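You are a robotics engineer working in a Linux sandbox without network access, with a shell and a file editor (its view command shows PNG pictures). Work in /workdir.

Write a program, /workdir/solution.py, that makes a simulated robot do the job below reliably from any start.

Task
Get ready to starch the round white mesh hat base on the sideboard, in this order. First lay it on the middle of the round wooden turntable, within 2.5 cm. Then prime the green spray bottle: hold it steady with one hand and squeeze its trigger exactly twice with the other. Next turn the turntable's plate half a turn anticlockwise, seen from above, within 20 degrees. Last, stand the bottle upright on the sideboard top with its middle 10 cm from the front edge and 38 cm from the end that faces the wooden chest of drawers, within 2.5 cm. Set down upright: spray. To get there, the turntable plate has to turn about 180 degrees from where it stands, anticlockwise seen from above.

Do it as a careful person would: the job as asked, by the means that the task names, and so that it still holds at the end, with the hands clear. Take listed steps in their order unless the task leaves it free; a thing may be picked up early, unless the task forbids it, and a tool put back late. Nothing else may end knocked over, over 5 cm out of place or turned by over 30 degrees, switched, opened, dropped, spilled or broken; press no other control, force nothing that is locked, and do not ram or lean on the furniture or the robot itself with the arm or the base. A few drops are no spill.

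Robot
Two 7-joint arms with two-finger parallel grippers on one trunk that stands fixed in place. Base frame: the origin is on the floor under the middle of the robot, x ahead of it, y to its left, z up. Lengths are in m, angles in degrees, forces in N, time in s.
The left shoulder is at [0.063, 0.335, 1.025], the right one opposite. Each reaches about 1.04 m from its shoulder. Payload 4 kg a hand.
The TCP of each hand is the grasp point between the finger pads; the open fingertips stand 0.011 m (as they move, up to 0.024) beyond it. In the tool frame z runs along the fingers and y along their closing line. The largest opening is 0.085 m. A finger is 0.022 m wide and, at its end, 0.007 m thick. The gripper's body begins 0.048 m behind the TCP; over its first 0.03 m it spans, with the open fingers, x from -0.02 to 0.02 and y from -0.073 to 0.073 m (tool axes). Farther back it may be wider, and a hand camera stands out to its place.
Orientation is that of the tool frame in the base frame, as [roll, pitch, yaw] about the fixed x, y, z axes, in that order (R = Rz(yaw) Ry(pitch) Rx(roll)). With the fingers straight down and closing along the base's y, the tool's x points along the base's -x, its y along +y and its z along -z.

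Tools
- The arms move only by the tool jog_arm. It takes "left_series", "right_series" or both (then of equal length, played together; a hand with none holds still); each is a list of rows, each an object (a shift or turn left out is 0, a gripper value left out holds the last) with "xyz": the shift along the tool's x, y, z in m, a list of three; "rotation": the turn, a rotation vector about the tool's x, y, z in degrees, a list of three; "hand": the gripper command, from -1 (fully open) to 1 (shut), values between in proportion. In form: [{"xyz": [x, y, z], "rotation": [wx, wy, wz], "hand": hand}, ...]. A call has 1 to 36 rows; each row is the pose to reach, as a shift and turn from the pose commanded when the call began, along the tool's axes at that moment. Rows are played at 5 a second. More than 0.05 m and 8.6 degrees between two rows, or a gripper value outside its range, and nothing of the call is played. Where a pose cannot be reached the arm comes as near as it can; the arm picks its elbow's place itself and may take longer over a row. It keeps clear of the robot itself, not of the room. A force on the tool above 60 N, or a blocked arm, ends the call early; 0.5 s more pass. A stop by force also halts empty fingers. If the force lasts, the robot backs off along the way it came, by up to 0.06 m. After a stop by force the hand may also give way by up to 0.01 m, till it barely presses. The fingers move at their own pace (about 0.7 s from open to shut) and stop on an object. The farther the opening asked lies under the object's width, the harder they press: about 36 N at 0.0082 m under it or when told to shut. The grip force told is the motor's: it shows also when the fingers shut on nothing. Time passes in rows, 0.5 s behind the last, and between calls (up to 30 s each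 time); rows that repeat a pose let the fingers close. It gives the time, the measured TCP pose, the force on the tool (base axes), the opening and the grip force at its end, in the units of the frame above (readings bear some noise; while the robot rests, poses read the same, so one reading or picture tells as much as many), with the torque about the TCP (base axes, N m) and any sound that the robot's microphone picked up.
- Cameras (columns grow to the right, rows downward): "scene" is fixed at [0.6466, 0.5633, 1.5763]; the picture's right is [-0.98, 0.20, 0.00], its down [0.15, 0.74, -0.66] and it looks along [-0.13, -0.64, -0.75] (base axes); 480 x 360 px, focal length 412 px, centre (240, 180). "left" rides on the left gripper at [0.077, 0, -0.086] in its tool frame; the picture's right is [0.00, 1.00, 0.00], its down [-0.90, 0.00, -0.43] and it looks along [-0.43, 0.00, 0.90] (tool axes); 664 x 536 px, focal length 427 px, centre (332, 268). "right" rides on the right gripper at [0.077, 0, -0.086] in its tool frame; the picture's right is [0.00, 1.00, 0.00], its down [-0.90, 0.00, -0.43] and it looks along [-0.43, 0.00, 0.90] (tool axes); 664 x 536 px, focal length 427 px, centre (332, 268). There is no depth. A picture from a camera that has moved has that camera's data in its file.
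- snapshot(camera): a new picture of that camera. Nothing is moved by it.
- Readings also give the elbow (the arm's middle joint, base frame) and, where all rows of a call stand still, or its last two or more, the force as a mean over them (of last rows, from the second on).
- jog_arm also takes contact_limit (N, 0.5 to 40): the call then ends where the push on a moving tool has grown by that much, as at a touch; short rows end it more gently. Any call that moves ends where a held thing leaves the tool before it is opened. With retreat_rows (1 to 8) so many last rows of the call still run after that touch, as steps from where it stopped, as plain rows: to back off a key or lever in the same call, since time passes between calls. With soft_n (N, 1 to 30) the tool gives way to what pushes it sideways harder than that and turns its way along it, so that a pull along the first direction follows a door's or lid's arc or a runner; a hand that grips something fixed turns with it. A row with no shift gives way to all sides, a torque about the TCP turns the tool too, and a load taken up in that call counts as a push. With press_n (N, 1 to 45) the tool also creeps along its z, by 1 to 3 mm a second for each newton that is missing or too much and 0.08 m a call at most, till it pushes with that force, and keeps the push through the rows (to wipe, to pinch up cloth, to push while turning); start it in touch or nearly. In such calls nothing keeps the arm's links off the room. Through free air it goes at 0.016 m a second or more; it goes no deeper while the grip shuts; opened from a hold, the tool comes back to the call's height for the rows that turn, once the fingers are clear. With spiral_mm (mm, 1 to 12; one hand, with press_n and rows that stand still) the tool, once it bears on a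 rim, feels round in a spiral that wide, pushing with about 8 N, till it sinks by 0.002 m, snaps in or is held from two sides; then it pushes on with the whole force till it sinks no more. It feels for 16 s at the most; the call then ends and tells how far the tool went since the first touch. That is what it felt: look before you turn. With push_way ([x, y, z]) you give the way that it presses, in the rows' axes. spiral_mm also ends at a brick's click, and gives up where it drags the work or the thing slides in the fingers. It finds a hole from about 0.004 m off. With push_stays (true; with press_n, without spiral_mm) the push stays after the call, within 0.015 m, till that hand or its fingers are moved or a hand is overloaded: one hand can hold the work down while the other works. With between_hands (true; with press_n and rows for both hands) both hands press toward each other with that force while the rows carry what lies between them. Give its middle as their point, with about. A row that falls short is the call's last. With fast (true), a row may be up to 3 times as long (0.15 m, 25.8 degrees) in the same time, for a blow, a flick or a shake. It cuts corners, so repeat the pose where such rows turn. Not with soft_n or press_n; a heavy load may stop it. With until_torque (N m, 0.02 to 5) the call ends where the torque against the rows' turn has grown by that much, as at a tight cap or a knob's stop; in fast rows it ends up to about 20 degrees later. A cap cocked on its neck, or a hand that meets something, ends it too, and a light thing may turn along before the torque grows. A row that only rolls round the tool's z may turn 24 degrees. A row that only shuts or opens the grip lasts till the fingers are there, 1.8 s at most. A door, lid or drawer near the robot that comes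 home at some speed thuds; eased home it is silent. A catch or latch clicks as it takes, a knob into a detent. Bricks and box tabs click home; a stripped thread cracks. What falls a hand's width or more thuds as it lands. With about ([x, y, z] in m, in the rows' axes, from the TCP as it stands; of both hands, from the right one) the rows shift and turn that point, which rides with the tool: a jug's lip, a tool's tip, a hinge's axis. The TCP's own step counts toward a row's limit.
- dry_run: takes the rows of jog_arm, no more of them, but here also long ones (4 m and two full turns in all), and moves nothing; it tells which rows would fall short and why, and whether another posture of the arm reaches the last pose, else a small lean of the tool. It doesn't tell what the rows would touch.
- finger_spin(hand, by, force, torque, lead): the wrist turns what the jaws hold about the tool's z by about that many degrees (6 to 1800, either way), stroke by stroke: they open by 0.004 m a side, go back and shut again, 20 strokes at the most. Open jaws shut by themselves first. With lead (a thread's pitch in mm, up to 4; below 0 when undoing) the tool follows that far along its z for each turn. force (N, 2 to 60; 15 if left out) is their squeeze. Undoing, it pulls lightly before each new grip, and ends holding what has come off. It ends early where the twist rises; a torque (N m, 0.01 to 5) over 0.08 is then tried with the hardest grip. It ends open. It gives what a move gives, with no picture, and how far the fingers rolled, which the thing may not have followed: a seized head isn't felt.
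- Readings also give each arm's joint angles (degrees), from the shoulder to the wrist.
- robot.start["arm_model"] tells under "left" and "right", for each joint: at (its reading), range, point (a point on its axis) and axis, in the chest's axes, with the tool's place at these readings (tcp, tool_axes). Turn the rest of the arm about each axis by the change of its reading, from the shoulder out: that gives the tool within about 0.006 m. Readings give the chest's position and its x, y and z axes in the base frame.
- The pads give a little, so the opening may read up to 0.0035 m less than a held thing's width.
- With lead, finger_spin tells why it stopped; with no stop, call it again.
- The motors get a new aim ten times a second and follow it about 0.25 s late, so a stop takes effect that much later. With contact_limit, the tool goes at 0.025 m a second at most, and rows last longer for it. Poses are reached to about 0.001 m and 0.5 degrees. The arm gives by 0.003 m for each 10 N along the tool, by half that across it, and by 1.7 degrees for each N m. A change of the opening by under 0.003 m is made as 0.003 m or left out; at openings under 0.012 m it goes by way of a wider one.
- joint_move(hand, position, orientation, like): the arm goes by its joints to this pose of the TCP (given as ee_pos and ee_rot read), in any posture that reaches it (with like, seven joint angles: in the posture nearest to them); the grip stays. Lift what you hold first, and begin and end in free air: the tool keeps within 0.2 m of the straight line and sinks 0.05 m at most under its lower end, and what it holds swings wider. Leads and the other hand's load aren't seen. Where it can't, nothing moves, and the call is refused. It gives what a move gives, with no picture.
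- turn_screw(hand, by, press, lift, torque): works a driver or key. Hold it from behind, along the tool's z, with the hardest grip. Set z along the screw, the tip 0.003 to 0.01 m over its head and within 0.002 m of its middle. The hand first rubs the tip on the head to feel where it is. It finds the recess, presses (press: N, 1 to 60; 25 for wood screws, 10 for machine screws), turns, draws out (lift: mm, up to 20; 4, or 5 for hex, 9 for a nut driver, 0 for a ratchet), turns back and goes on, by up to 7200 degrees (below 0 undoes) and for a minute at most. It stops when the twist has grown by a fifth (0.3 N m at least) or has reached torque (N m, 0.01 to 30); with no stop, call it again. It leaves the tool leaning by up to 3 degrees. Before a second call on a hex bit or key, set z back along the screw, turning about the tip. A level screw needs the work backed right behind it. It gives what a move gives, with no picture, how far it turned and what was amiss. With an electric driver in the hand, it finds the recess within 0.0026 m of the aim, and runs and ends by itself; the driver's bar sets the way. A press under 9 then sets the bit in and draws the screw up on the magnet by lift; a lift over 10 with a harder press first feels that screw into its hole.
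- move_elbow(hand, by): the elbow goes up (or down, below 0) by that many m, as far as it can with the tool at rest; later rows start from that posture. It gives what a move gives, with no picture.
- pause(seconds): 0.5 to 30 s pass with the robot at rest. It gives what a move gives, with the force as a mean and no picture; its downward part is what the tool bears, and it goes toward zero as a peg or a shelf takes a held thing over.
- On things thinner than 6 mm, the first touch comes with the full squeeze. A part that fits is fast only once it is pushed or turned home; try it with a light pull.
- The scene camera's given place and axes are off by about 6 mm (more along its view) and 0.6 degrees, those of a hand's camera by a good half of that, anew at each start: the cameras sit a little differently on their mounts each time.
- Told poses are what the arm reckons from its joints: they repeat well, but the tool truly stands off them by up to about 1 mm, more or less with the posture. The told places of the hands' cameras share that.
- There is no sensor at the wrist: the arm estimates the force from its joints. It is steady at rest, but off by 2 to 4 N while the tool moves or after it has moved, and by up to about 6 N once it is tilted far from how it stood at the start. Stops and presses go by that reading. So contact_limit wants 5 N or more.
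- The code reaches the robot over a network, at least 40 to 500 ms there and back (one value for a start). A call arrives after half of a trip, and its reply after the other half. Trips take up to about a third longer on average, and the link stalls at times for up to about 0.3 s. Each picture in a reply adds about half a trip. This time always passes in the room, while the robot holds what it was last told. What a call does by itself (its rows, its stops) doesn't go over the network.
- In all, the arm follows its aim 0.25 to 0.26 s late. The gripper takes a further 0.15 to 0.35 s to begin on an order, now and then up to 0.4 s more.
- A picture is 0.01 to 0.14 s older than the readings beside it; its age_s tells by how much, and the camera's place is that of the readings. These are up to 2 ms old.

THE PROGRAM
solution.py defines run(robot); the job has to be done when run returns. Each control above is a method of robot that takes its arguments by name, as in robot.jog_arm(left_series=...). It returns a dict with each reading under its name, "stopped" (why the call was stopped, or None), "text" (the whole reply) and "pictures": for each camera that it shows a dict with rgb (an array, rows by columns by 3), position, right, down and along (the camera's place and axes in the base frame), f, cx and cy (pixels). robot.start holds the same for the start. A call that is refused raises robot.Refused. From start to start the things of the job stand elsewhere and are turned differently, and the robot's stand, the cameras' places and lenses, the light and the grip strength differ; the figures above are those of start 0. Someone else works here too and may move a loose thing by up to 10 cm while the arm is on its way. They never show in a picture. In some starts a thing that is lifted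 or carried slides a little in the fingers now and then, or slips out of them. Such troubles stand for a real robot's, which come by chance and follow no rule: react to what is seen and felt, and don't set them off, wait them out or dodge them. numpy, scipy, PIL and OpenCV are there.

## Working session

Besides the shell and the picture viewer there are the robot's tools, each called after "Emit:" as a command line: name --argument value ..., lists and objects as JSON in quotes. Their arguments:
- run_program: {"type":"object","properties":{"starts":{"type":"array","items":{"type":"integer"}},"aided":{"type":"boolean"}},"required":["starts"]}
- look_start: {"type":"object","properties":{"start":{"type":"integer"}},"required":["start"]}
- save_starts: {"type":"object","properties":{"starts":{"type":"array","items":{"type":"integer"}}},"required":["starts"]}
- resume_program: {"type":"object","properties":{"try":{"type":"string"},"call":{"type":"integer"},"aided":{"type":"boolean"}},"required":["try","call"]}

Start 0 reads:
time: 0.0
left_ee_pos: [0.3408, 0.1597, 1.1997]
left_ee_rot: [180.0, 0.0, -180.0]
left_wrist_force: [0.0, 0.0, 0.0]
left_moment: [0.0, 0.0, 0.0]
left_finger_gap: 0.0852
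left_gripper_force: 0.1
left_joint angles: [31.4, 2.8, 0.5, 75.4, 0.0, 101.8, 149.0]
left_elbow: [0.08, 0.324, 1.445]
right_ee_pos: [0.4369, -0.1429, 1.0883]
right_ee_rot: [-180.0, 0.0, 180.0]
right_wrist_force: [0.0, 0.0, 0.0]
right_moment: [0.0, 0.0, 0.0]
right_finger_gap: 0.0852
right_gripper_force: 0.2
right_joint angles: [-3.1, 19.6, -42.5, 80.2, 13.2, 85.1, 141.2]
right_elbow: [0.197, -0.345, 1.423]
chest position: [-0.0, 0.0, 1.0247]
chest axes: [[1.0, 0.0, 0.0], [0.0, 1.0, 0.0], [0.0, 0.0, 1.0]]
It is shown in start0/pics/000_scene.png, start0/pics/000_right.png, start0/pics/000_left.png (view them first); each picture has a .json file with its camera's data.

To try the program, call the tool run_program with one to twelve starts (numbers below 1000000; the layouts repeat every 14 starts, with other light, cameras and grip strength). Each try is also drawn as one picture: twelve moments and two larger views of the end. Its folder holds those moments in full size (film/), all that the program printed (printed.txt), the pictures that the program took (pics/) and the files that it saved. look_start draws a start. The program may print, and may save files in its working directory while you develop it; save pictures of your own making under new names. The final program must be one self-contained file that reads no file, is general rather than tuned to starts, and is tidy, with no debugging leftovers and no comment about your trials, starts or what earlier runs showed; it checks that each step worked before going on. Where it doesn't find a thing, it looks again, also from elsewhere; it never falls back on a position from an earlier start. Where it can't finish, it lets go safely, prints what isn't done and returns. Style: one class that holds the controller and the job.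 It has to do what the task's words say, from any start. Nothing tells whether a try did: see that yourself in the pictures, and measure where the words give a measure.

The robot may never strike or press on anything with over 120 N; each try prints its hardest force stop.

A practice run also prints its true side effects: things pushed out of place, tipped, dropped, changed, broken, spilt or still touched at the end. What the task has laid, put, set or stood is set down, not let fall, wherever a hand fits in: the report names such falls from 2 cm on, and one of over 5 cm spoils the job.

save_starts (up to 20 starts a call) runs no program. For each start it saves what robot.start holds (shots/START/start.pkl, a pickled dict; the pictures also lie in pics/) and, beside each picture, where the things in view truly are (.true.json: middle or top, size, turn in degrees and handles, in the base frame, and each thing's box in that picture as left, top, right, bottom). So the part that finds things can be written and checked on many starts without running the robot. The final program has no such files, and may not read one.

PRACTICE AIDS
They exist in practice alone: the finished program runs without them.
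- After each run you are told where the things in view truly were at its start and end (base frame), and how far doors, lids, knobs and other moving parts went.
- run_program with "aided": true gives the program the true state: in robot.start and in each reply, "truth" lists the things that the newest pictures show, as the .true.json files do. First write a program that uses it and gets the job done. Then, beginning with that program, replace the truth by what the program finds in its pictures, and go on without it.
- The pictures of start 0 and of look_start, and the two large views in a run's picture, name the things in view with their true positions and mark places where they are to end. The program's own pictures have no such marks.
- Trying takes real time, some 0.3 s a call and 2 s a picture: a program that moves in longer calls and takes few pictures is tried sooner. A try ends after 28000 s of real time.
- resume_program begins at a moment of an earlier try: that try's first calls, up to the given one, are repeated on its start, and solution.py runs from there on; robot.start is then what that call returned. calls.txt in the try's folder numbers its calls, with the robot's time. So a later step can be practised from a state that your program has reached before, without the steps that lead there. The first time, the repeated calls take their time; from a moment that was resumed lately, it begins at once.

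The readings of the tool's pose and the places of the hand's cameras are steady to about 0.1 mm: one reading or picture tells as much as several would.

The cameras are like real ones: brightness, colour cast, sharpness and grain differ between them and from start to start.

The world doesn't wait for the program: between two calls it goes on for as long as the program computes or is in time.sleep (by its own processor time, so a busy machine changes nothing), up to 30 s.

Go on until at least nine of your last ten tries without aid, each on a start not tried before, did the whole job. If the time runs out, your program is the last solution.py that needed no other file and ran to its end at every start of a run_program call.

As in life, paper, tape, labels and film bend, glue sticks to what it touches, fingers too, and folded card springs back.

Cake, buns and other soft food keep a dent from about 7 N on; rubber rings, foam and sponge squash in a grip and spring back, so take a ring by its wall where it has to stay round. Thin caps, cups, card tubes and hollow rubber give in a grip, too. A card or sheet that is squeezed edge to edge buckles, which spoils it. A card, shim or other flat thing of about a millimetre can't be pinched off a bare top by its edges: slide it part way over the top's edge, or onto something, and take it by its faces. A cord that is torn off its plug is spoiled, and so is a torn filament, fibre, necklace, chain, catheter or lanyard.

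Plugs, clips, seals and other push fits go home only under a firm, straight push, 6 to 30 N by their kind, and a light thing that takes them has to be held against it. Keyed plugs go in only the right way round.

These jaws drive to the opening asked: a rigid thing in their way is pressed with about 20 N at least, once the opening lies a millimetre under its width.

```bash
cd /workdir; ls -laR . | head -50; cat start0/pics/*.json; nproc; python3 -V; python3 -c "import cv2, scipy, numpy; print(cv2.__version__, scipy.__version__, numpy.__version__)"
```

```text
.:
total 16
drwxr-xr-x  4 agent agent 4096 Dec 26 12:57 .
drwxr-xr-x 22 root  root  4096 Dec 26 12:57 ..
drwxr-xr-x  2 agent agent 4096 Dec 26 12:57 pics
drwxr-xr-x  3 agent agent 4096 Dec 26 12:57 start0

./pics:
total 8
drwxr-xr-x 2 agent agent 4096 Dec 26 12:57 .
drwxr-xr-x 4 agent agent 4096 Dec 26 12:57 ..

./start0:
total 12
drwxr-xr-x 3 agent agent 4096 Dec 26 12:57 .
drwxr-xr-x 4 agent agent 4096 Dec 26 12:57 ..
drwxr-xr-x 2 agent agent 4096 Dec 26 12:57 pics

./start0/pics:
total 1260
drwxr-xr-x 2 agent agent   4096 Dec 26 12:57 .
drwxr-xr-x 3 agent agent   4096 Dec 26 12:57 ..
-rw-r--r-- 1 agent agent    190 Jan  1  1970 000_left.json
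-rw-r--r-- 1 agent agent 519814 Jan  1  1970 000_left.png
-rw-r--r-- 1 agent agent    196 Jan  1  1970 000_right.json
-rw-r--r-- 1 agent agent 488261 Jan  1  1970 000_right.png
-rw-r--r-- 1 agent agent    196 Jan  1  1970 000_scene.json
-rw-r--r-- 1 agent agent 255037 Jan  1  1970 000_scene.png
{"position": [0.264, 0.1604, 1.2855], "right": [-0.0004, 1.0, -0.0], "down": [0.903, 0.0004, 0.4297], "along": [0.4297, 0.0002, -0.903], "f": 427.4, "cx": 332.0, "cy": 268.0, "age_s": 0.051}{"position": [0.3616, -0.1438, 1.1731], "right": [0.0001, 1.0, 0.0002], "down": [0.9025, -0.0002, 0.4306], "along": [0.4306, 0.0002, -0.9025], "f": 427.4, "cx": 332.0, "cy": 268.0, "age_s": 0.042}{"position": [0.6466, 0.5633, 1.5763], "right": [-0.9803, 0.1977, 0.0], "down": [0.1491, 0.7391, -0.6569], "along": [-0.1299, -0.644, -0.754], "f": 411.7, "cx": 240.0, "cy": 180.0, "age_s": 0.097}2
Python 3.13.15
4.12.0 1.16.1 2.3.5
```

View /workdir/start0/pics/000_scene.png

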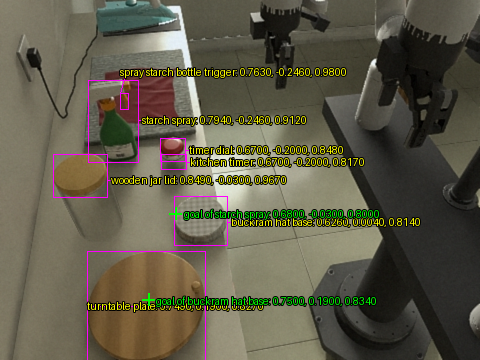

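View /workdir/start0/pics/000_right.png

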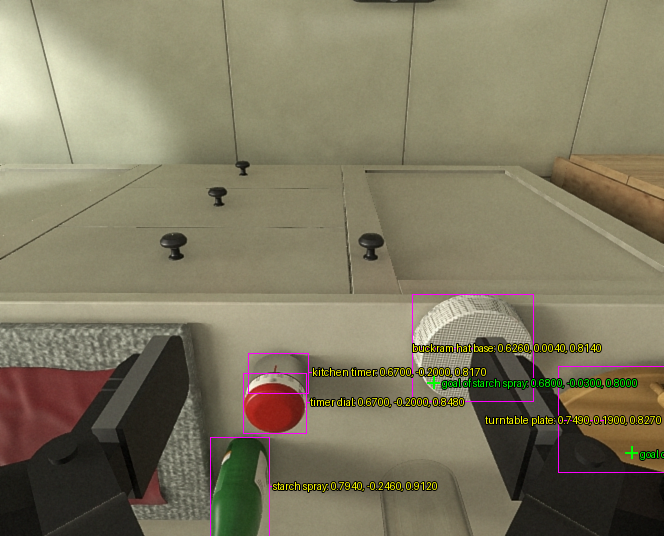

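View /workdir/start0/pics/000_left.png

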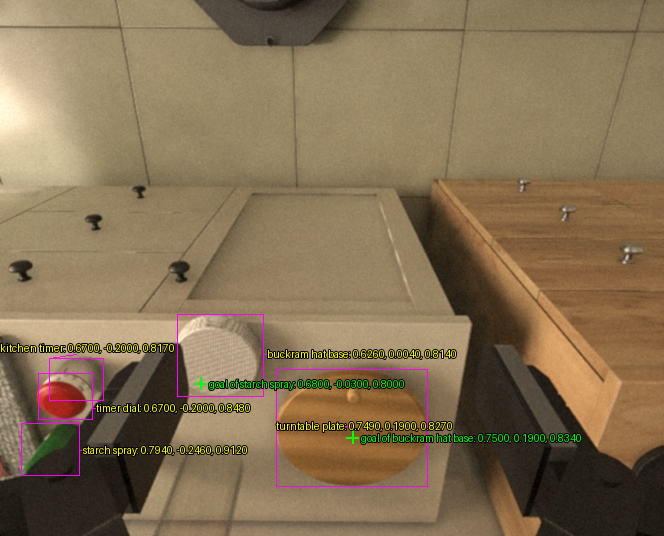

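Emit:
save_starts --starts '[0,1,2,3,4,5,6,7,8,9,10,11,12,13,14,15,16,17,18,19]'

```text
shots/0: start.pkl, pics/000_scene.true.json, pics/000_right.true.json, pics/000_left.true.json
shots/1: start.pkl, pics/000_scene.true.json, pics/000_right.true.json, pics/000_left.true.json
shots/2: start.pkl, pics/000_scene.true.json, pics/000_right.true.json, pics/000_left.true.json
shots/3: start.pkl, pics/000_scene.true.json, pics/000_right.true.json, pics/000_left.true.json
shots/4: start.pkl, pics/000_scene.true.json, pics/000_right.true.json, pics/000_left.true.json
shots/5: start.pkl, pics/000_scene.true.json, pics/000_right.true.json, pics/000_left.true.json
shots/6: start.pkl, pics/000_scene.true.json, pics/000_right.true.json, pics/000_left.true.json
shots/7: start.pkl, pics/000_scene.true.json, pics/000_right.true.json, pics/000_left.true.json
shots/8: start.pkl, pics/000_scene.true.json, pics/000_right.true.json, pics/000_left.true.json
shots/9: start.pkl, pics/000_scene.true.json, pics/000_right.true.json, pics/000_left.true.json
shots/10: start.pkl, pics/000_scene.true.json, pics/000_right.true.json, pics/000_left.true.json
shots/11: start.pkl, pics/000_scene.true.json, pics/000_right.true.json, pics/000_left.true.json
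shots/12: start.pkl, pics/000_scene.true.json, pics/000_right.true.json, pics/000_left.true.json
shots/13: start.pkl, pics/000_scene.true.json, pics/000_right.true.json, pics/000_left.true.json
shots/14: start.pkl, pics/000_scene.true.json, pics/000_right.true.json, pics/000_left.true.json
shots/15: start.pkl, pics/000_scene.true.json, pics/000_right.true.json, pics/000_left.true.json
shots/16: start.pkl, pics/000_scene.true.json, pics/000_right.true.json, pics/000_left.true.json
shots/17: start.pkl, pics/000_scene.true.json, pics/000_right.true.json, pics/000_left.true.json
shots/18: start.pkl, pics/000_scene.true.json, pics/000_right.true.json, pics/000_left.true.json
shots/19: start.pkl, pics/000_scene.true.json, pics/000_right.true.json, pics/000_left.true.json
```

```bash
cd /workdir; ls -R shots/0; cat shots/0/pics/*.true.json; python3 -c "
import pickle
s=pickle.load(open('shots/0/start.pkl','rb'))
for k,v in s.items():
    if k=='pictures':
        for c,p in v.items(): print(c,{a:(b if a!='rgb' else b.shape) for a,b in p.items()})
    else: print(k,repr(v))
"
```

```text
shots/0:
pics
start.pkl

shots/0/pics:
000_left.json
000_left.png
000_left.true.json
000_right.json
000_right.png
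000_right.true.json
000_scene.json
000_scene.png
000_scene.true.json
{"time_s": 0.0, "things": [{"name": "buckram hat base", "centre": [0.626, 0.004, 0.814], "size": [0.12, 0.12, 0.029], "yaw": 175.0, "tilt": 0, "foot_top_z": [0.8, 0.829], "box": [177, 314, 263, 396]}, {"name": "turntable", "top": [0.75, 0.19, 0.834], "size": [0.13, 0.13], "yaw": -90.0}, {"name": "starch spray", "centre": [0.794, -0.246, 0.912], "size": [0.099, 0.052, 0.225], "yaw": 0.0, "tilt": 0, "foot_top_z": [0.8, 1.025], "box": [21, 423, 79, 475]}, {"name": "spray starch bottle trigger", "centre": [0.763, -0.246, 0.98], "handles": [[0.756, -0.246, 0.975]], "moves": "turns", "axis": [0.0, -1.0, 0.0], "pivot": [0.767, -0.246, 1.003], "now": -0.0, "shut_open": [0.0, 20.0]}, {"name": "turntable plate", "centre": [0.749, 0.19, 0.827], "handles": [[0.654, 0.19, 0.858]], "moves": "turns", "axis": [0.0, 0.0, 1.0], "pivot": [0.75, 0.19, 0.827], "now": 0.0, "shut_open": [0.0, 360.0], "box": [276, 369, 427, 486]}, {"name": "sideboard top", "top": [0.788, -0.35, 0.8], "size": [1.34, 0.408], "yaw": -90.0}, {"name": "timer dial", "centre": [0.67, -0.2, 0.848], "moves": "turns", "axis": [0.0, 0.0, -1.0], "pivot": [0.67, -0.2, 0.839], "now": 0.0, "shut_open": [0.0, 355.0], "box": [38, 373, 92, 419]}, {"name": "kitchen timer", "centre": [0.67, -0.2, 0.817], "size": [0.062, 0.062, 0.034], "yaw": -90.0, "tilt": 0, "foot_top_z": [0.8, 0.834], "box": [49, 358, 103, 400]}, {"name": "wooden jar lid", "centre": [0.849, -0.03, 0.967], "size": [0.1, 0.1, 0.025], "yaw": -90.0, "tilt": 0, "foot_top_z": [0.954, 0.98]}]}{"time_s": 0.0, "things": [{"name": "buckram hat base", "centre": [0.626, 0.004, 0.814], "size": [0.12, 0.12, 0.029], "yaw": 175.0, "tilt": 0, "foot_top_z": [0.8, 0.829], "box": [412, 294, 533, 401]}, {"name": "turntable",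 "top": [0.75, 0.19, 0.834], "size": [0.13, 0.13], "yaw": -90.0}, {"name": "starch spray", "centre": [0.794, -0.246, 0.912], "size": [0.099, 0.052, 0.225], "yaw": 0.0, "tilt": 0, "foot_top_z": [0.8, 1.025], "box": [210, 437, 269, 536]}, {"name": "spray starch bottle trigger", "centre": [0.763, -0.246, 0.98], "handles": [[0.756, -0.246, 0.975]], "moves": "turns", "axis": [0.0, -1.0, 0.0], "pivot": [0.767, -0.246, 1.003], "now": -0.0, "shut_open": [0.0, 20.0]}, {"name": "turntable plate", "centre": [0.749, 0.19, 0.827], "handles": [[0.654, 0.19, 0.858]], "moves": "turns", "axis": [0.0, 0.0, 1.0], "pivot": [0.75, 0.19, 0.827], "now": 0.0, "shut_open": [0.0, 360.0], "box": [558, 366, 664, 472]}, {"name": "sideboard top", "top": [0.788, -0.35, 0.8], "size": [1.34, 0.408], "yaw": -90.0}, {"name": "timer dial", "centre": [0.67, -0.2, 0.848], "moves": "turns", "axis": [0.0, 0.0, -1.0], "pivot": [0.67, -0.2, 0.839], "now": 0.0, "shut_open": [0.0, 355.0], "box": [243, 373, 306, 433]}, {"name": "kitchen timer", "centre": [0.67, -0.2, 0.817], "size": [0.062, 0.062, 0.034], "yaw": -90.0, "tilt": 0, "foot_top_z": [0.8, 0.834], "box": [248, 353, 308, 393]}, {"name": "wooden jar lid", "centre": [0.849, -0.03, 0.967], "size": [0.1, 0.1, 0.025], "yaw": -90.0, "tilt": 0, "foot_top_z": [0.954, 0.98]}]}{"time_s": 0.0, "things": [{"name": "buckram hat base", "centre": [0.626, 0.004, 0.814], "size": [0.12, 0.12, 0.029], "yaw": 175.0, "tilt": 0, "foot_top_z": [0.8, 0.829], "box": [174, 196, 227, 245]}, {"name": "turntable", "top": [0.75, 0.19, 0.834], "size": [0.13, 0.13], "yaw": -90.0}, {"name": "starch spray", "centre": [0.794, -0.246, 0.912], "size": [0.099, 0.052, 0.225], "yaw": 0.0, "tilt": 0, "foot_top_z": [0.8, 1.025], "box": [88, 80, 138, 162]}, {"name": "spray starch bottle trigger", "centre":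 [0.763, -0.246, 0.98], "handles": [[0.756, -0.246, 0.975]], "moves": "turns", "axis": [0.0, -1.0, 0.0], "pivot": [0.767, -0.246, 1.003], "now": -0.0, "shut_open": [0.0, 20.0], "box": [120, 93, 128, 109]}, {"name": "turntable plate", "centre": [0.749, 0.19, 0.827], "handles": [[0.654, 0.19, 0.858]], "moves": "turns", "axis": [0.0, 0.0, 1.0], "pivot": [0.75, 0.19, 0.827], "now": 0.0, "shut_open": [0.0, 360.0], "box": [87, 251, 205, 360]}, {"name": "sideboard top", "top": [0.788, -0.35, 0.8], "size": [1.34, 0.408], "yaw": -90.0}, {"name": "timer dial", "centre": [0.67, -0.2, 0.848], "moves": "turns", "axis": [0.0, 0.0, -1.0], "pivot": [0.67, -0.2, 0.839], "now": 0.0, "shut_open": [0.0, 355.0], "box": [160, 138, 185, 161]}, {"name": "kitchen timer", "centre": [0.67, -0.2, 0.817], "size": [0.062, 0.062, 0.034], "yaw": -90.0, "tilt": 0, "foot_top_z": [0.8, 0.834], "box": [161, 154, 186, 169]}, {"name": "wooden jar lid", "centre": [0.849, -0.03, 0.967], "size": [0.1, 0.1, 0.025], "yaw": -90.0, "tilt": 0, "foot_top_z": [0.954, 0.98], "box": [53, 154, 107, 197]}]}stopped None
text 'time: 0.0\nleft_ee_pos: [0.3408, 0.1597, 1.1997]\nleft_ee_rot: [180.0, 0.0, -180.0]\nleft_wrist_force: [0.0, 0.0, 0.0]\nleft_moment: [0.0, 0.0, 0.0]\nleft_finger_gap: 0.0852\nleft_gripper_force: 0.1\nleft_joint angles: [31.4, 2.8, 0.5, 75.4, 0.0, 101.8, 149.0]\nleft_elbow: [0.08, 0.324, 1.445]\nright_ee_pos: [0.4369, -0.1429, 1.0883]\nright_ee_rot: [-180.0, 0.0, 180.0]\nright_wrist_force: [0.0, 0.0, 0.0]\nright_moment: [0.0, 0.0, 0.0]\nright_finger_gap: 0.0852\nright_gripper_force: 0.2\nright_joint angles: [-3.1, 19.6, -42.5, 80.2, 13.2, 85.1, 141.2]\nright_elbow: [0.197, -0.345, 1.423]\nchest position: [-0.0, 0.0, 1.0247]\nchest axes: [[1.0, 0.0, 0.0], [0.0, 1.0, 0.0], [0.0, 0.0, 1.0]]'
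time 0.0
left_ee_pos [0.3408, 0.1597, 1.1997]
left_ee_rot [180.0, 0.0, -180.0]
left_wrist_force [0.0, 0.0, 0.0]
left_moment [0.0, 0.0, 0.0]
left_finger_gap 0.0852
left_gripper_force 0.1
left_joint angles [31.4, 2.8, 0.5, 75.4, 0.0, 101.8, 149.0]
left_elbow [0.08, 0.324, 1.445]
right_ee_pos [0.4369, -0.1429, 1.0883]
right_ee_rot [-180.0, 0.0, 180.0]
right_wrist_force [0.0, 0.0, 0.0]
right_moment [0.0, 0.0, 0.0]
right_finger_gap 0.0852
right_gripper_force 0.2
right_joint angles [-3.1, 19.6, -42.5, 80.2, 13.2, 85.1, 141.2]
right_elbow [0.197, -0.345, 1.423]
chest position [-0.0, 0.0, 1.0247]
chest axes [[1.0, 0.0, 0.0], [0.0, 1.0, 0.0], [0.0, 0.0, 1.0]]
scene {'position': array([0.6466, 0.5633, 1.5763]), 'right': array([-0.9803,  0.1977,  0.    ]), 'down': array([ 0.1491,  0.7391, -0.6569]), 'along': array([-0.1299, -0.644 , -0.754 ]), 'f': 411.7, 'cx': 240.0, 'cy': 180.0, 'age_s': 0.097, 'rgb': (360, 480, 3)}
right {'position': array([ 0.3616, -0.1438,  1.1731]), 'right': array([1.e-04, 1.e+00, 2.e-04]), 'down': array([ 9.025e-01, -2.000e-04,  4.306e-01]), 'along': array([ 4.306e-01,  2.000e-04, -9.025e-01]), 'f': 427.4, 'cx': 332.0, 'cy': 268.0, 'age_s': 0.042, 'rgb': (536, 664, 3)}
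left {'position': array([0.264 , 0.1604, 1.2855]), 'right': array([-4.e-04,  1.e+00, -0.e+00]), 'down': array([9.030e-01, 4.000e-04, 4.297e-01]), 'along': array([ 4.297e-01,  2.000e-04, -9.030e-01]), 'f': 427.4, 'cx': 332.0, 'cy': 268.0, 'age_s': 0.051, 'rgb': (536, 664, 3)}
arm_model {'left': {'at': [31.45, 2.8, 0.49, 75.43, -0.03, 101.77, 149.0], 'range': [[-175.0, 175.0], [-126.0, 126.0], [-175.0, 175.0], [2.0, 145.0], [-175.0, 175.0], [-117.0, 117.0], [-175.0, 175.0]], 'point': [[0.06, 0.33, -0.1284], [0.0628, 0.3346, 0.0], [0.0749, 0.3347, 0.2101], [0.0804, 0.3238, 0.4203], [0.2521, 0.2134, 0.4628], [0.3409, 0.1599, 0.4844], [0.3408, 0.1597, 0.3169]], 'axis': [[0.0, 0.0, -1.0], [0.5217, 0.8531, 0.0], [0.0416, -0.0255, 0.9988], [0.5144, 0.8576, 0.0004], [0.8395, -0.5036, 0.204], [0.5145, 0.8575, -0.0001], [-0.0001, -0.0001, -1.0]], 'slides': [False, False, False, False, False, False, False], 'tcp': [0.3408, 0.1597, 0.1749], 'tool_axes': [[-1.0, -0.0006, 0.0001], [-0.0006, 1.0, -0.0001], [-0.0001, -0.0001, -1.0]]}, 'right': {'at': [-3.13, 19.62, -42.51, 80.22, 13.18, 85.14, 141.19], 'range': [[-175.0, 175.0], [-126.0, 126.0], [-175.0, 175.0], [2.0, 145.0], [-175.0, 175.0], [-117.0, 117.0], [-175.0, 175.0]], 'point': [[0.06, -0.33, -0.1284], [0.0597, -0.3354, 0.0], [0.1299, -0.3456, 0.1982], [0.1966, -0.3445, 0.3978], [0.3547, -0.2095, 0.3817], [0.4368, -0.1432, 0.3729], [0.4369, -0.143, 0.2054]], 'axis': [[0.0, 0.0, 1.0], [0.0545, 0.9985, 0.0], [-0.3352, 0.0183, -0.942], [-0.5953, 0.7708, 0.2268], [-0.7766, -0.6244, 0.0839], [-0.6267, 0.7793, -0.0003], [-0.0008, -0.0002, 1.0]], 'slides': [False, False, False, False, False, False, False], 'tcp': [0.437, -0.143, 0.0634], 'tool_axes': [[-1.0, 0.0001, -0.0008], [0.0001, 1.0, 0.0002], [0.0008, 0.0002, -1.0]]}}
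```

```bash
cd /workdir; mkdir -p dev; cat > dev/tab.py <<'E'
import json,pickle,sys,glob,numpy as np
from PIL import Image
def things(i):
    d={}
    for c in ['left','right','scene']:
        for t in json.load(open(f'shots/{i}/pics/000_{c}.true.json'))['things']:
            d.setdefault(t['name'],t)
    return d
if __name__=='__main__':
  for i in range(20):
    d=things(i); s=pickle.load(open(f'shots/{i}/start.pkl','rb'))
    print('==',i,s['left_ee_pos'],s['right_ee_pos'],s['chest position'],s['pictures']['scene']['position'],s['pictures']['scene']['f'],s['pictures']['left']['f'],s['pictures']['right']['f'])
    for n,t in d.items():
        print('   ',n,t.get('centre',t.get('top')),t.get('size',''),t.get('yaw',''),t.get('handles',''))
  ims=[Image.fromarray(pickle.load(open(f'shots/{i}/start.pkl','rb'))['pictures']['scene']['rgb']) for i in range(20)]
  for k in range(2):
    W=Image.new('RGB',(480*3,360*3))
    for j,im in enumerate(ims[k*9:k*9+9]): W.paste(im,((j%3)*480,(j//3)*360))
    W.save(f'dev/scene{k}.png')
E
python3 dev/tab.py
```

```text
== 0 [0.3408, 0.1597, 1.1997] [0.4369, -0.1429, 1.0883] [-0.0, 0.0, 1.0247] [0.6466 0.5633 1.5763] 411.7 427.4 427.4
    buckram hat base [0.626, 0.004, 0.814] [0.12, 0.12, 0.029] 175.0 
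    turntable [0.75, 0.19, 0.834] [0.13, 0.13] -90.0 
    starch spray [0.794, -0.246, 0.912] [0.099, 0.052, 0.225] 0.0 
    spray starch bottle trigger [0.763, -0.246, 0.98]   [[0.756, -0.246, 0.975]]
    turntable plate [0.749, 0.19, 0.827]   [[0.654, 0.19, 0.858]]
    sideboard top [0.788, -0.35, 0.8] [1.34, 0.408] -90.0 
    timer dial [0.67, -0.2, 0.848]   
    kitchen timer [0.67, -0.2, 0.817] [0.062, 0.062, 0.034] -90.0 
    wooden jar lid [0.849, -0.03, 0.967] [0.1, 0.1, 0.025] -90.0 
== 1 [0.3489, 0.1402, 1.2005] [0.336, -0.168, 1.1709] [-0.0002, -0.0001, 1.0248] [ 0.6289 -0.7154  1.4348] 392.1 427.4 427.4
    buckram hat base [0.585, -0.141, 0.814] [0.12, 0.12, 0.029] -87.0 
    turntable [0.7, 0.14, 0.834] [0.13, 0.13] -90.0 
    starch spray [0.899, -0.194, 0.912] [0.099, 0.052, 0.225] 0.0 
    spray starch bottle trigger [0.869, -0.194, 0.98]   [[0.862, -0.194, 0.975]]
    turntable plate [0.699, 0.14, 0.827]   [[0.604, 0.14, 0.858]]
    sideboard top [0.738, -0.4, 0.8] [1.34, 0.408] -90.0 
    timer dial [0.62, -0.25, 0.848]   
== 2 [0.394, 0.2381, 1.1807] [0.448, -0.1039, 1.0877] [0.0, -0.0, 1.0246] [0.7081 0.5255 1.6195] 486.5 427.4 427.4
    buckram hat base [0.57, -0.043, 0.814] [0.12, 0.12, 0.029] -1.0 
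    turntable [0.65, 0.19, 0.834] [0.13, 0.13] -90.0 
    starch spray [0.815, -0.156, 0.912] [0.099, 0.052, 0.225] 0.0 
    spray starch bottle trigger [0.785, -0.156, 0.98]   [[0.778, -0.156, 0.975]]
    turntable plate [0.649, 0.19, 0.827]   [[0.554, 0.19, 0.858]]
    sideboard top [0.688, -0.35, 0.8] [1.34, 0.408] -90.0 
    timer dial [0.57, -0.2, 0.848]   
    kitchen timer [0.57, -0.2, 0.817] [0.062, 0.062, 0.034] -90.0 
    wooden jar lid [0.79, 0.002, 0.967] [0.1, 0.1, 0.025] -90.0 
    hook pot [0.57, 0.54, 0.999] [0.08, 0.08, 0.098] -90.0 
    notions jar [0.79, 0.002, 0.882] [0.1, 0.1, 0.164] -90.0 
== 3 [0.3351, 0.1702, 1.202] [0.3648, -0.0887, 1.1646] [-0.0001, 0.0, 1.0246] [ 0.8068 -0.5947  1.4906] 416.4 427.4 427.4
    buckram hat base [0.665, 0.013, 0.814] [0.12, 0.12, 0.029] 87.0 
    turntable [0.7, 0.19, 0.834] [0.13, 0.13] -90.0 
    starch spray [0.847, -0.167, 0.912] [0.099, 0.052, 0.225] 0.0 
    spray starch bottle trigger [0.817, -0.167, 0.98]   [[0.81, -0.167, 0.975]]
    turntable plate [0.699, 0.19, 0.827]   [[0.604, 0.19, 0.858]]
    timer dial [0.62, -0.2, 0.848]   
    kitchen timer [0.62, -0.2, 0.817] [0.062, 0.062, 0.034] -90.0 
== 4 [0.4195, 0.1884, 1.1167] [0.3666, -0.0854, 1.1616] [-0.0, -0.0001, 1.0249] [ 0.7882 -0.6569  1.3724] 445.1 427.4 427.4
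    buckram hat base [0.589, 0.024, 0.814] [0.12, 0.12, 0.029] 177.0 
    turntable [0.7, 0.19, 0.834] [0.13, 0.13] -90.0 
    starch spray [0.881, -0.147, 0.912] [0.099, 0.052, 0.225] 0.0 
    spray starch bottle trigger [0.851, -0.147, 0.98]   [[0.844, -0.147, 0.975]]
    turntable plate [0.699, 0.19, 0.827]   [[0.604, 0.19, 0.858]]
    crochet hook [0.631, 0.533, 1.017] [0.15, 0.006, 0.004] 5.0 
    timer dial [0.62, -0.2, 0.848]   
    hook pot [0.62, 0.54, 0.999] [0.08, 0.08, 0.098] -90.0 
    kitchen timer [0.62, -0.2, 0.817] [0.062, 0.062, 0.034] -90.0 
== 5 [0.4203, 0.1867, 1.1226] [0.3441, -0.1517, 1.184] [0.0001, -0.0001, 1.0248] [0.7933 0.6013 1.5056] 433.9 427.4 427.4
    buckram hat base [0.582, -0.036, 0.814] [0.12, 0.12, 0.029] 105.0 
    turntable [0.7, 0.14, 0.834] [0.13, 0.13] -90.0 
    starch spray [0.889, -0.295, 0.912] [0.099, 0.052, 0.225] 0.0 
    spray starch bottle trigger [0.858, -0.295, 0.98]   [[0.851, -0.295, 0.975]]
    turntable plate [0.699, 0.14, 0.827]   [[0.604, 0.14, 0.858]]
    sideboard top [0.738, -0.4, 0.8] [1.34, 0.408] -90.0 
    hook pot [0.62, 0.49, 0.999] [0.08, 0.08, 0.098] -90.0 
    timer dial [0.62, -0.25, 0.848]   
== 6 [0.4181, 0.1916, 1.1345] [0.4183, -0.1932, 1.1313] [0.0001, 0.0001, 1.0247] [0.7882 0.498  1.4832] 413.5 427.4 427.4
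    buckram hat base [0.593, -0.049, 0.814] [0.12, 0.12, 0.029] -172.0 
    turntable [0.7, 0.14, 0.834] [0.13, 0.13] -90.0 
    starch spray [0.718, -0.24, 0.912] [0.099, 0.052, 0.225] 0.0 
    spray starch bottle trigger [0.688, -0.24, 0.98]   [[0.681, -0.24, 0.975]]
    turntable plate [0.699, 0.14, 0.827]   [[0.604, 0.14, 0.858]]
    timer dial [0.62, -0.25, 0.848]   
    kitchen timer [0.62, -0.25, 0.817] [0.062, 0.062, 0.034] -90.0 
    hook pot [0.62, 0.49, 0.999] [0.08, 0.08, 0.098] -90.0 
== 7 [0.4274, 0.1697, 1.1374] [0.3465, -0.1453, 1.178] [0.0001, 0.0, 1.0249] [ 0.4487 -0.9993  1.5598] 494.5 427.4 427.4
    buckram hat base [0.68, -0.087, 0.814] [0.12, 0.12, 0.029] 2.0 
    turntable [0.7, 0.19, 0.834] [0.13, 0.13] -90.0 
    starch spray [0.84, -0.219, 0.912] [0.099, 0.052, 0.225] 0.0 
    spray starch bottle trigger [0.809, -0.219, 0.98]   [[0.802, -0.219, 0.975]]
    turntable plate [0.699, 0.19, 0.827]   [[0.604, 0.19, 0.858]]
    sideboard top [0.738, -0.35, 0.8] [1.34, 0.408] -90.0 
    timer dial [0.62, -0.2, 0.848]   
    crochet hook [0.631, 0.533, 1.017] [0.15, 0.006, 0.004] 5.0 
    hook pot [0.62, 0.54, 0.999] [0.08, 0.08, 0.098] -90.0 
== 8 [0.358, 0.1175, 1.19] [0.3571, -0.1177, 1.1721] [0.0001, -0.0, 1.0248] [0.56   0.6183 1.4916] 447.0 427.4 427.4
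    buckram hat base [0.645, -0.11, 0.814] [0.12, 0.12, 0.029] -11.0 
    turntable [0.75, 0.14, 0.834] [0.13, 0.13] -90.0 
    starch spray [0.887, -0.254, 0.912] [0.099, 0.052, 0.225] 0.0 
    spray starch bottle trigger [0.857, -0.254, 0.98]   [[0.85, -0.254, 0.975]]
    turntable plate [0.749, 0.14, 0.827]   [[0.654, 0.14, 0.858]]
    sideboard top [0.788, -0.4, 0.8] [1.34, 0.408] -90.0 
== 9 [0.397, 0.2306, 1.1164] [0.3567, -0.1199, 1.1811] [-0.0002, -0.0001, 1.0247] [ 0.5212 -0.6372  1.4344] 416.8 427.4 427.4
    buckram hat base [0.674, -0.006, 0.814] [0.12, 0.12, 0.029] -103.0 
    turntable [0.7, 0.19, 0.834] [0.13, 0.13] -90.0 
    starch spray [0.856, -0.164, 0.912] [0.099, 0.052, 0.225] 0.0 
    spray starch bottle trigger [0.826, -0.164, 0.98]   [[0.819, -0.164, 0.975]]
    turntable plate [0.699, 0.19, 0.827]   [[0.604, 0.19, 0.858]]
    crochet hook [0.631, 0.533, 1.017] [0.15, 0.006, 0.004] 5.0 
    hook pot [0.62, 0.54, 0.999] [0.08, 0.08, 0.098] -90.0 
    timer dial [0.62, -0.2, 0.848]   
== 10 [0.3844, 0.2507, 1.1212] [0.3612, -0.1056, 1.1668] [-0.0002, -0.0, 1.0247] [ 0.7562 -0.7484  1.7547] 494.5 427.4 427.4
    buckram hat base [0.652, 0.048, 0.814] [0.12, 0.12, 0.029] -92.0 
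    turntable [0.65, 0.24, 0.834] [0.13, 0.13] -90.0 
    starch spray [0.836, -0.02, 0.912] [0.099, 0.052, 0.225] 0.0 
    spray starch bottle trigger [0.806, -0.02, 0.98]   [[0.799, -0.02, 0.975]]
    turntable plate [0.649, 0.24, 0.827]   [[0.554, 0.24, 0.858]]
    sideboard top [0.688, -0.3, 0.8] [1.34, 0.408] -90.0 
    timer dial [0.57, -0.15, 0.848]   
    crochet hook [0.581, 0.583, 1.017] [0.15, 0.006, 0.004] 5.0 
    hook pot [0.57, 0.59, 0.999] [0.08, 0.08, 0.098] -90.0 
    kitchen timer [0.57, -0.15, 0.817] [0.062, 0.062, 0.034] -90.0 
== 11 [0.3517, 0.135, 1.1818] [0.3449, -0.1506, 1.1734] [0.0, -0.0, 1.0246] [0.7422 0.4688 1.6285] 422.3 427.4 427.4
    buckram hat base [0.648, -0.051, 0.814] [0.12, 0.12, 0.029] 162.0 
    turntable [0.7, 0.14, 0.834] [0.13, 0.13] -90.0 
    starch spray [0.858, -0.276, 0.912] [0.099, 0.052, 0.225] 0.0 
    spray starch bottle trigger [0.827, -0.276, 0.98]   [[0.82, -0.276, 0.975]]
    turntable plate [0.699, 0.14, 0.827]   [[0.604, 0.14, 0.858]]
    sideboard top [0.738, -0.4, 0.8] [1.34, 0.408] -90.0 
    timer dial [0.62, -0.25, 0.848]   
== 12 [0.4385, 0.1384, 1.1401] [0.4311, -0.1602, 1.1261] [0.0, -0.0001, 1.0247] [0.5431 0.908  1.6458] 494.5 427.4 427.4
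    buckram hat base [0.717, -0.038, 0.814] [0.12, 0.12, 0.029] 5.0 
    turntable [0.7, 0.14, 0.834] [0.13, 0.13] -90.0 
    starch spray [0.841, -0.301, 0.912] [0.099, 0.052, 0.225] 0.0 
    spray starch bottle trigger [0.811, -0.301, 0.98]   [[0.804, -0.301, 0.975]]
    turntable plate [0.699, 0.14, 0.827]   [[0.604, 0.14, 0.858]]
    sideboard top [0.738, -0.4, 0.8] [1.34, 0.408] -90.0 
    timer dial [0.62, -0.25, 0.848]   
    kitchen timer [0.62, -0.25, 0.817] [0.062, 0.062, 0.034] -90.0 
    hook pot [0.62, 0.49, 0.999] [0.08, 0.08, 0.098] -90.0 
== 13 [0.4295, 0.165, 1.1215] [0.441, -0.1297, 1.1227] [0.0001, -0.0, 1.0249] [0.7097 0.5742 1.4108] 437.0 427.4 427.4
    buckram hat base [0.643, -0.056, 0.814] [0.12, 0.12, 0.029] -89.0 
    turntable [0.75, 0.14, 0.834] [0.13, 0.13] -90.0 
    starch spray [0.731, -0.163, 0.912] [0.099, 0.052, 0.225] 0.0 
    spray starch bottle trigger [0.7, -0.163, 0.98]   [[0.693, -0.163, 0.975]]
    turntable plate [0.749, 0.14, 0.827]   [[0.654, 0.14, 0.858]]
    sideboard top [0.788, -0.4, 0.8] [1.34, 0.408] -90.0 
    timer dial [0.67, -0.25, 0.848]   
    kitchen timer [0.67, -0.25, 0.817] [0.062, 0.062, 0.034] -90.0 
    hook pot [0.67, 0.49, 0.999] [0.08, 0.08, 0.098] -90.0 
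== 14 [0.3348, 0.1716, 1.1799] [0.4458, -0.1141, 1.1161] [0.0001, -0.0, 1.0248] [0.5658 0.4934 1.6342] 403.1 427.4 427.4
    buckram hat base [0.626, 0.004, 0.814] [0.12, 0.12, 0.029] 175.0 
    turntable [0.75, 0.19, 0.834] [0.13, 0.13] -90.0 
    starch spray [0.793, -0.246, 0.912] [0.099, 0.052, 0.225] 0.0 
    spray starch bottle trigger [0.763, -0.246, 0.98]   [[0.756, -0.246, 0.975]]
    turntable plate [0.749, 0.19, 0.827]   [[0.654, 0.19, 0.858]]
    sideboard top [0.788, -0.35, 0.8] [1.34, 0.408] -90.0 
    timer dial [0.67, -0.2, 0.848]   
    kitchen timer [0.67, -0.2, 0.817] [0.062, 0.062, 0.034] -90.0 
    wooden jar lid [0.849, -0.03, 0.967] [0.1, 0.1, 0.025] -90.0 
== 15 [0.3577, 0.1156, 1.1648] [0.4368, -0.1442, 1.088] [-0.0001, 0.0002, 1.0248] [0.1523 0.5079 1.3962] 494.5 427.4 427.4
    buckram hat base [0.585, -0.141, 0.814] [0.12, 0.12, 0.029] -87.0 
    turntable [0.7, 0.14, 0.834] [0.13, 0.13] -90.0 
    starch spray [0.899, -0.194, 0.912] [0.099, 0.052, 0.225] 0.0 
    spray starch bottle trigger [0.869, -0.194, 0.98]   [[0.862, -0.194, 0.975]]
    turntable plate [0.699, 0.14, 0.827]   [[0.604, 0.14, 0.858]]
    sideboard top [0.738, -0.4, 0.8] [1.34, 0.408] -90.0 
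    timer dial [0.62, -0.25, 0.848]   
    kitchen timer [0.62, -0.25, 0.817] [0.062, 0.062, 0.034] -90.0 
== 16 [0.3323, 0.1772, 1.2168] [0.4375, -0.1389, 1.119] [0.0, -0.0001, 1.0249] [0.6846 0.5252 1.6408] 463.0 427.4 427.4
    buckram hat base [0.57, -0.043, 0.814] [0.12, 0.12, 0.029] -1.0 
    turntable [0.65, 0.19, 0.834] [0.13, 0.13] -90.0 
    starch spray [0.815, -0.156, 0.912] [0.099, 0.052, 0.225] 0.0 
    spray starch bottle trigger [0.785, -0.156, 0.98]   [[0.778, -0.156, 0.975]]
    turntable plate [0.649, 0.19, 0.827]   [[0.554, 0.19, 0.858]]
    sideboard top [0.688, -0.35, 0.8] [1.34, 0.408] -90.0 
    timer dial [0.57, -0.2, 0.848]   
    kitchen timer [0.57, -0.2, 0.817] [0.062, 0.062, 0.034] -90.0 
    wooden jar lid [0.79, 0.002, 0.967] [0.1, 0.1, 0.025] -90.0 
== 17 [0.3187, 0.1996, 1.1989] [0.3466, -0.1464, 1.177] [-0.0, 0.0, 1.0246] [ 0.6131 -0.6359  1.5012] 431.5 427.4 427.4
    buckram hat base [0.665, 0.013, 0.814] [0.12, 0.12, 0.029] 87.0 
    turntable [0.7, 0.19, 0.834] [0.13, 0.13] -90.0 
    starch spray [0.847, -0.167, 0.912] [0.099, 0.052, 0.225] 0.0 
    spray starch bottle trigger [0.817, -0.167, 0.98]   [[0.81, -0.167, 0.975]]
    turntable plate [0.699, 0.19, 0.827]   [[0.604, 0.19, 0.858]]
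    sideboard top [0.738, -0.35, 0.8] [1.34, 0.408] -90.0 
    timer dial [0.62, -0.2, 0.848]   
== 18 [0.3437, 0.1532, 1.1895] [0.3688, -0.0741, 1.1483] [0.0001, 0.0001, 1.0248] [0.5809 0.5267 1.6477] 465.1 427.4 427.4
    buckram hat base [0.589, 0.024, 0.814] [0.12, 0.12, 0.029] 177.0 
    turntable [0.7, 0.19, 0.834] [0.13, 0.13] -90.0 
    starch spray [0.881, -0.147, 0.912] [0.099, 0.052, 0.225] 0.0 
    spray starch bottle trigger [0.851, -0.147, 0.98]   [[0.844, -0.147, 0.975]]
    turntable plate [0.699, 0.19, 0.827]   [[0.604, 0.19, 0.858]]
    sideboard top [0.738, -0.35, 0.8] [1.34, 0.408] -90.0 
    timer dial [0.62, -0.2, 0.848]   
    kitchen timer [0.62, -0.2, 0.817] [0.062, 0.062, 0.034] -90.0 
== 19 [0.3554, 0.1237, 1.1705] [0.3522, -0.1313, 1.1891] [0.0001, 0.0002, 1.0246] [0.3971 0.5237 1.5678] 420.2 427.4 427.4
    buckram hat base [0.582, -0.036, 0.814] [0.12, 0.12, 0.029] 105.0 
    turntable [0.7, 0.14, 0.834] [0.13, 0.13] -90.0 
    starch spray [0.888, -0.295, 0.912] [0.099, 0.052, 0.225] 0.0 
    spray starch bottle trigger [0.858, -0.295, 0.98]   [[0.851, -0.295, 0.975]]
    turntable plate [0.699, 0.14, 0.827]   [[0.604, 0.14, 0.858]]
    sideboard top [0.738, -0.4, 0.8] [1.34, 0.408] -90.0 
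    timer dial [0.62, -0.25, 0.848]   
```

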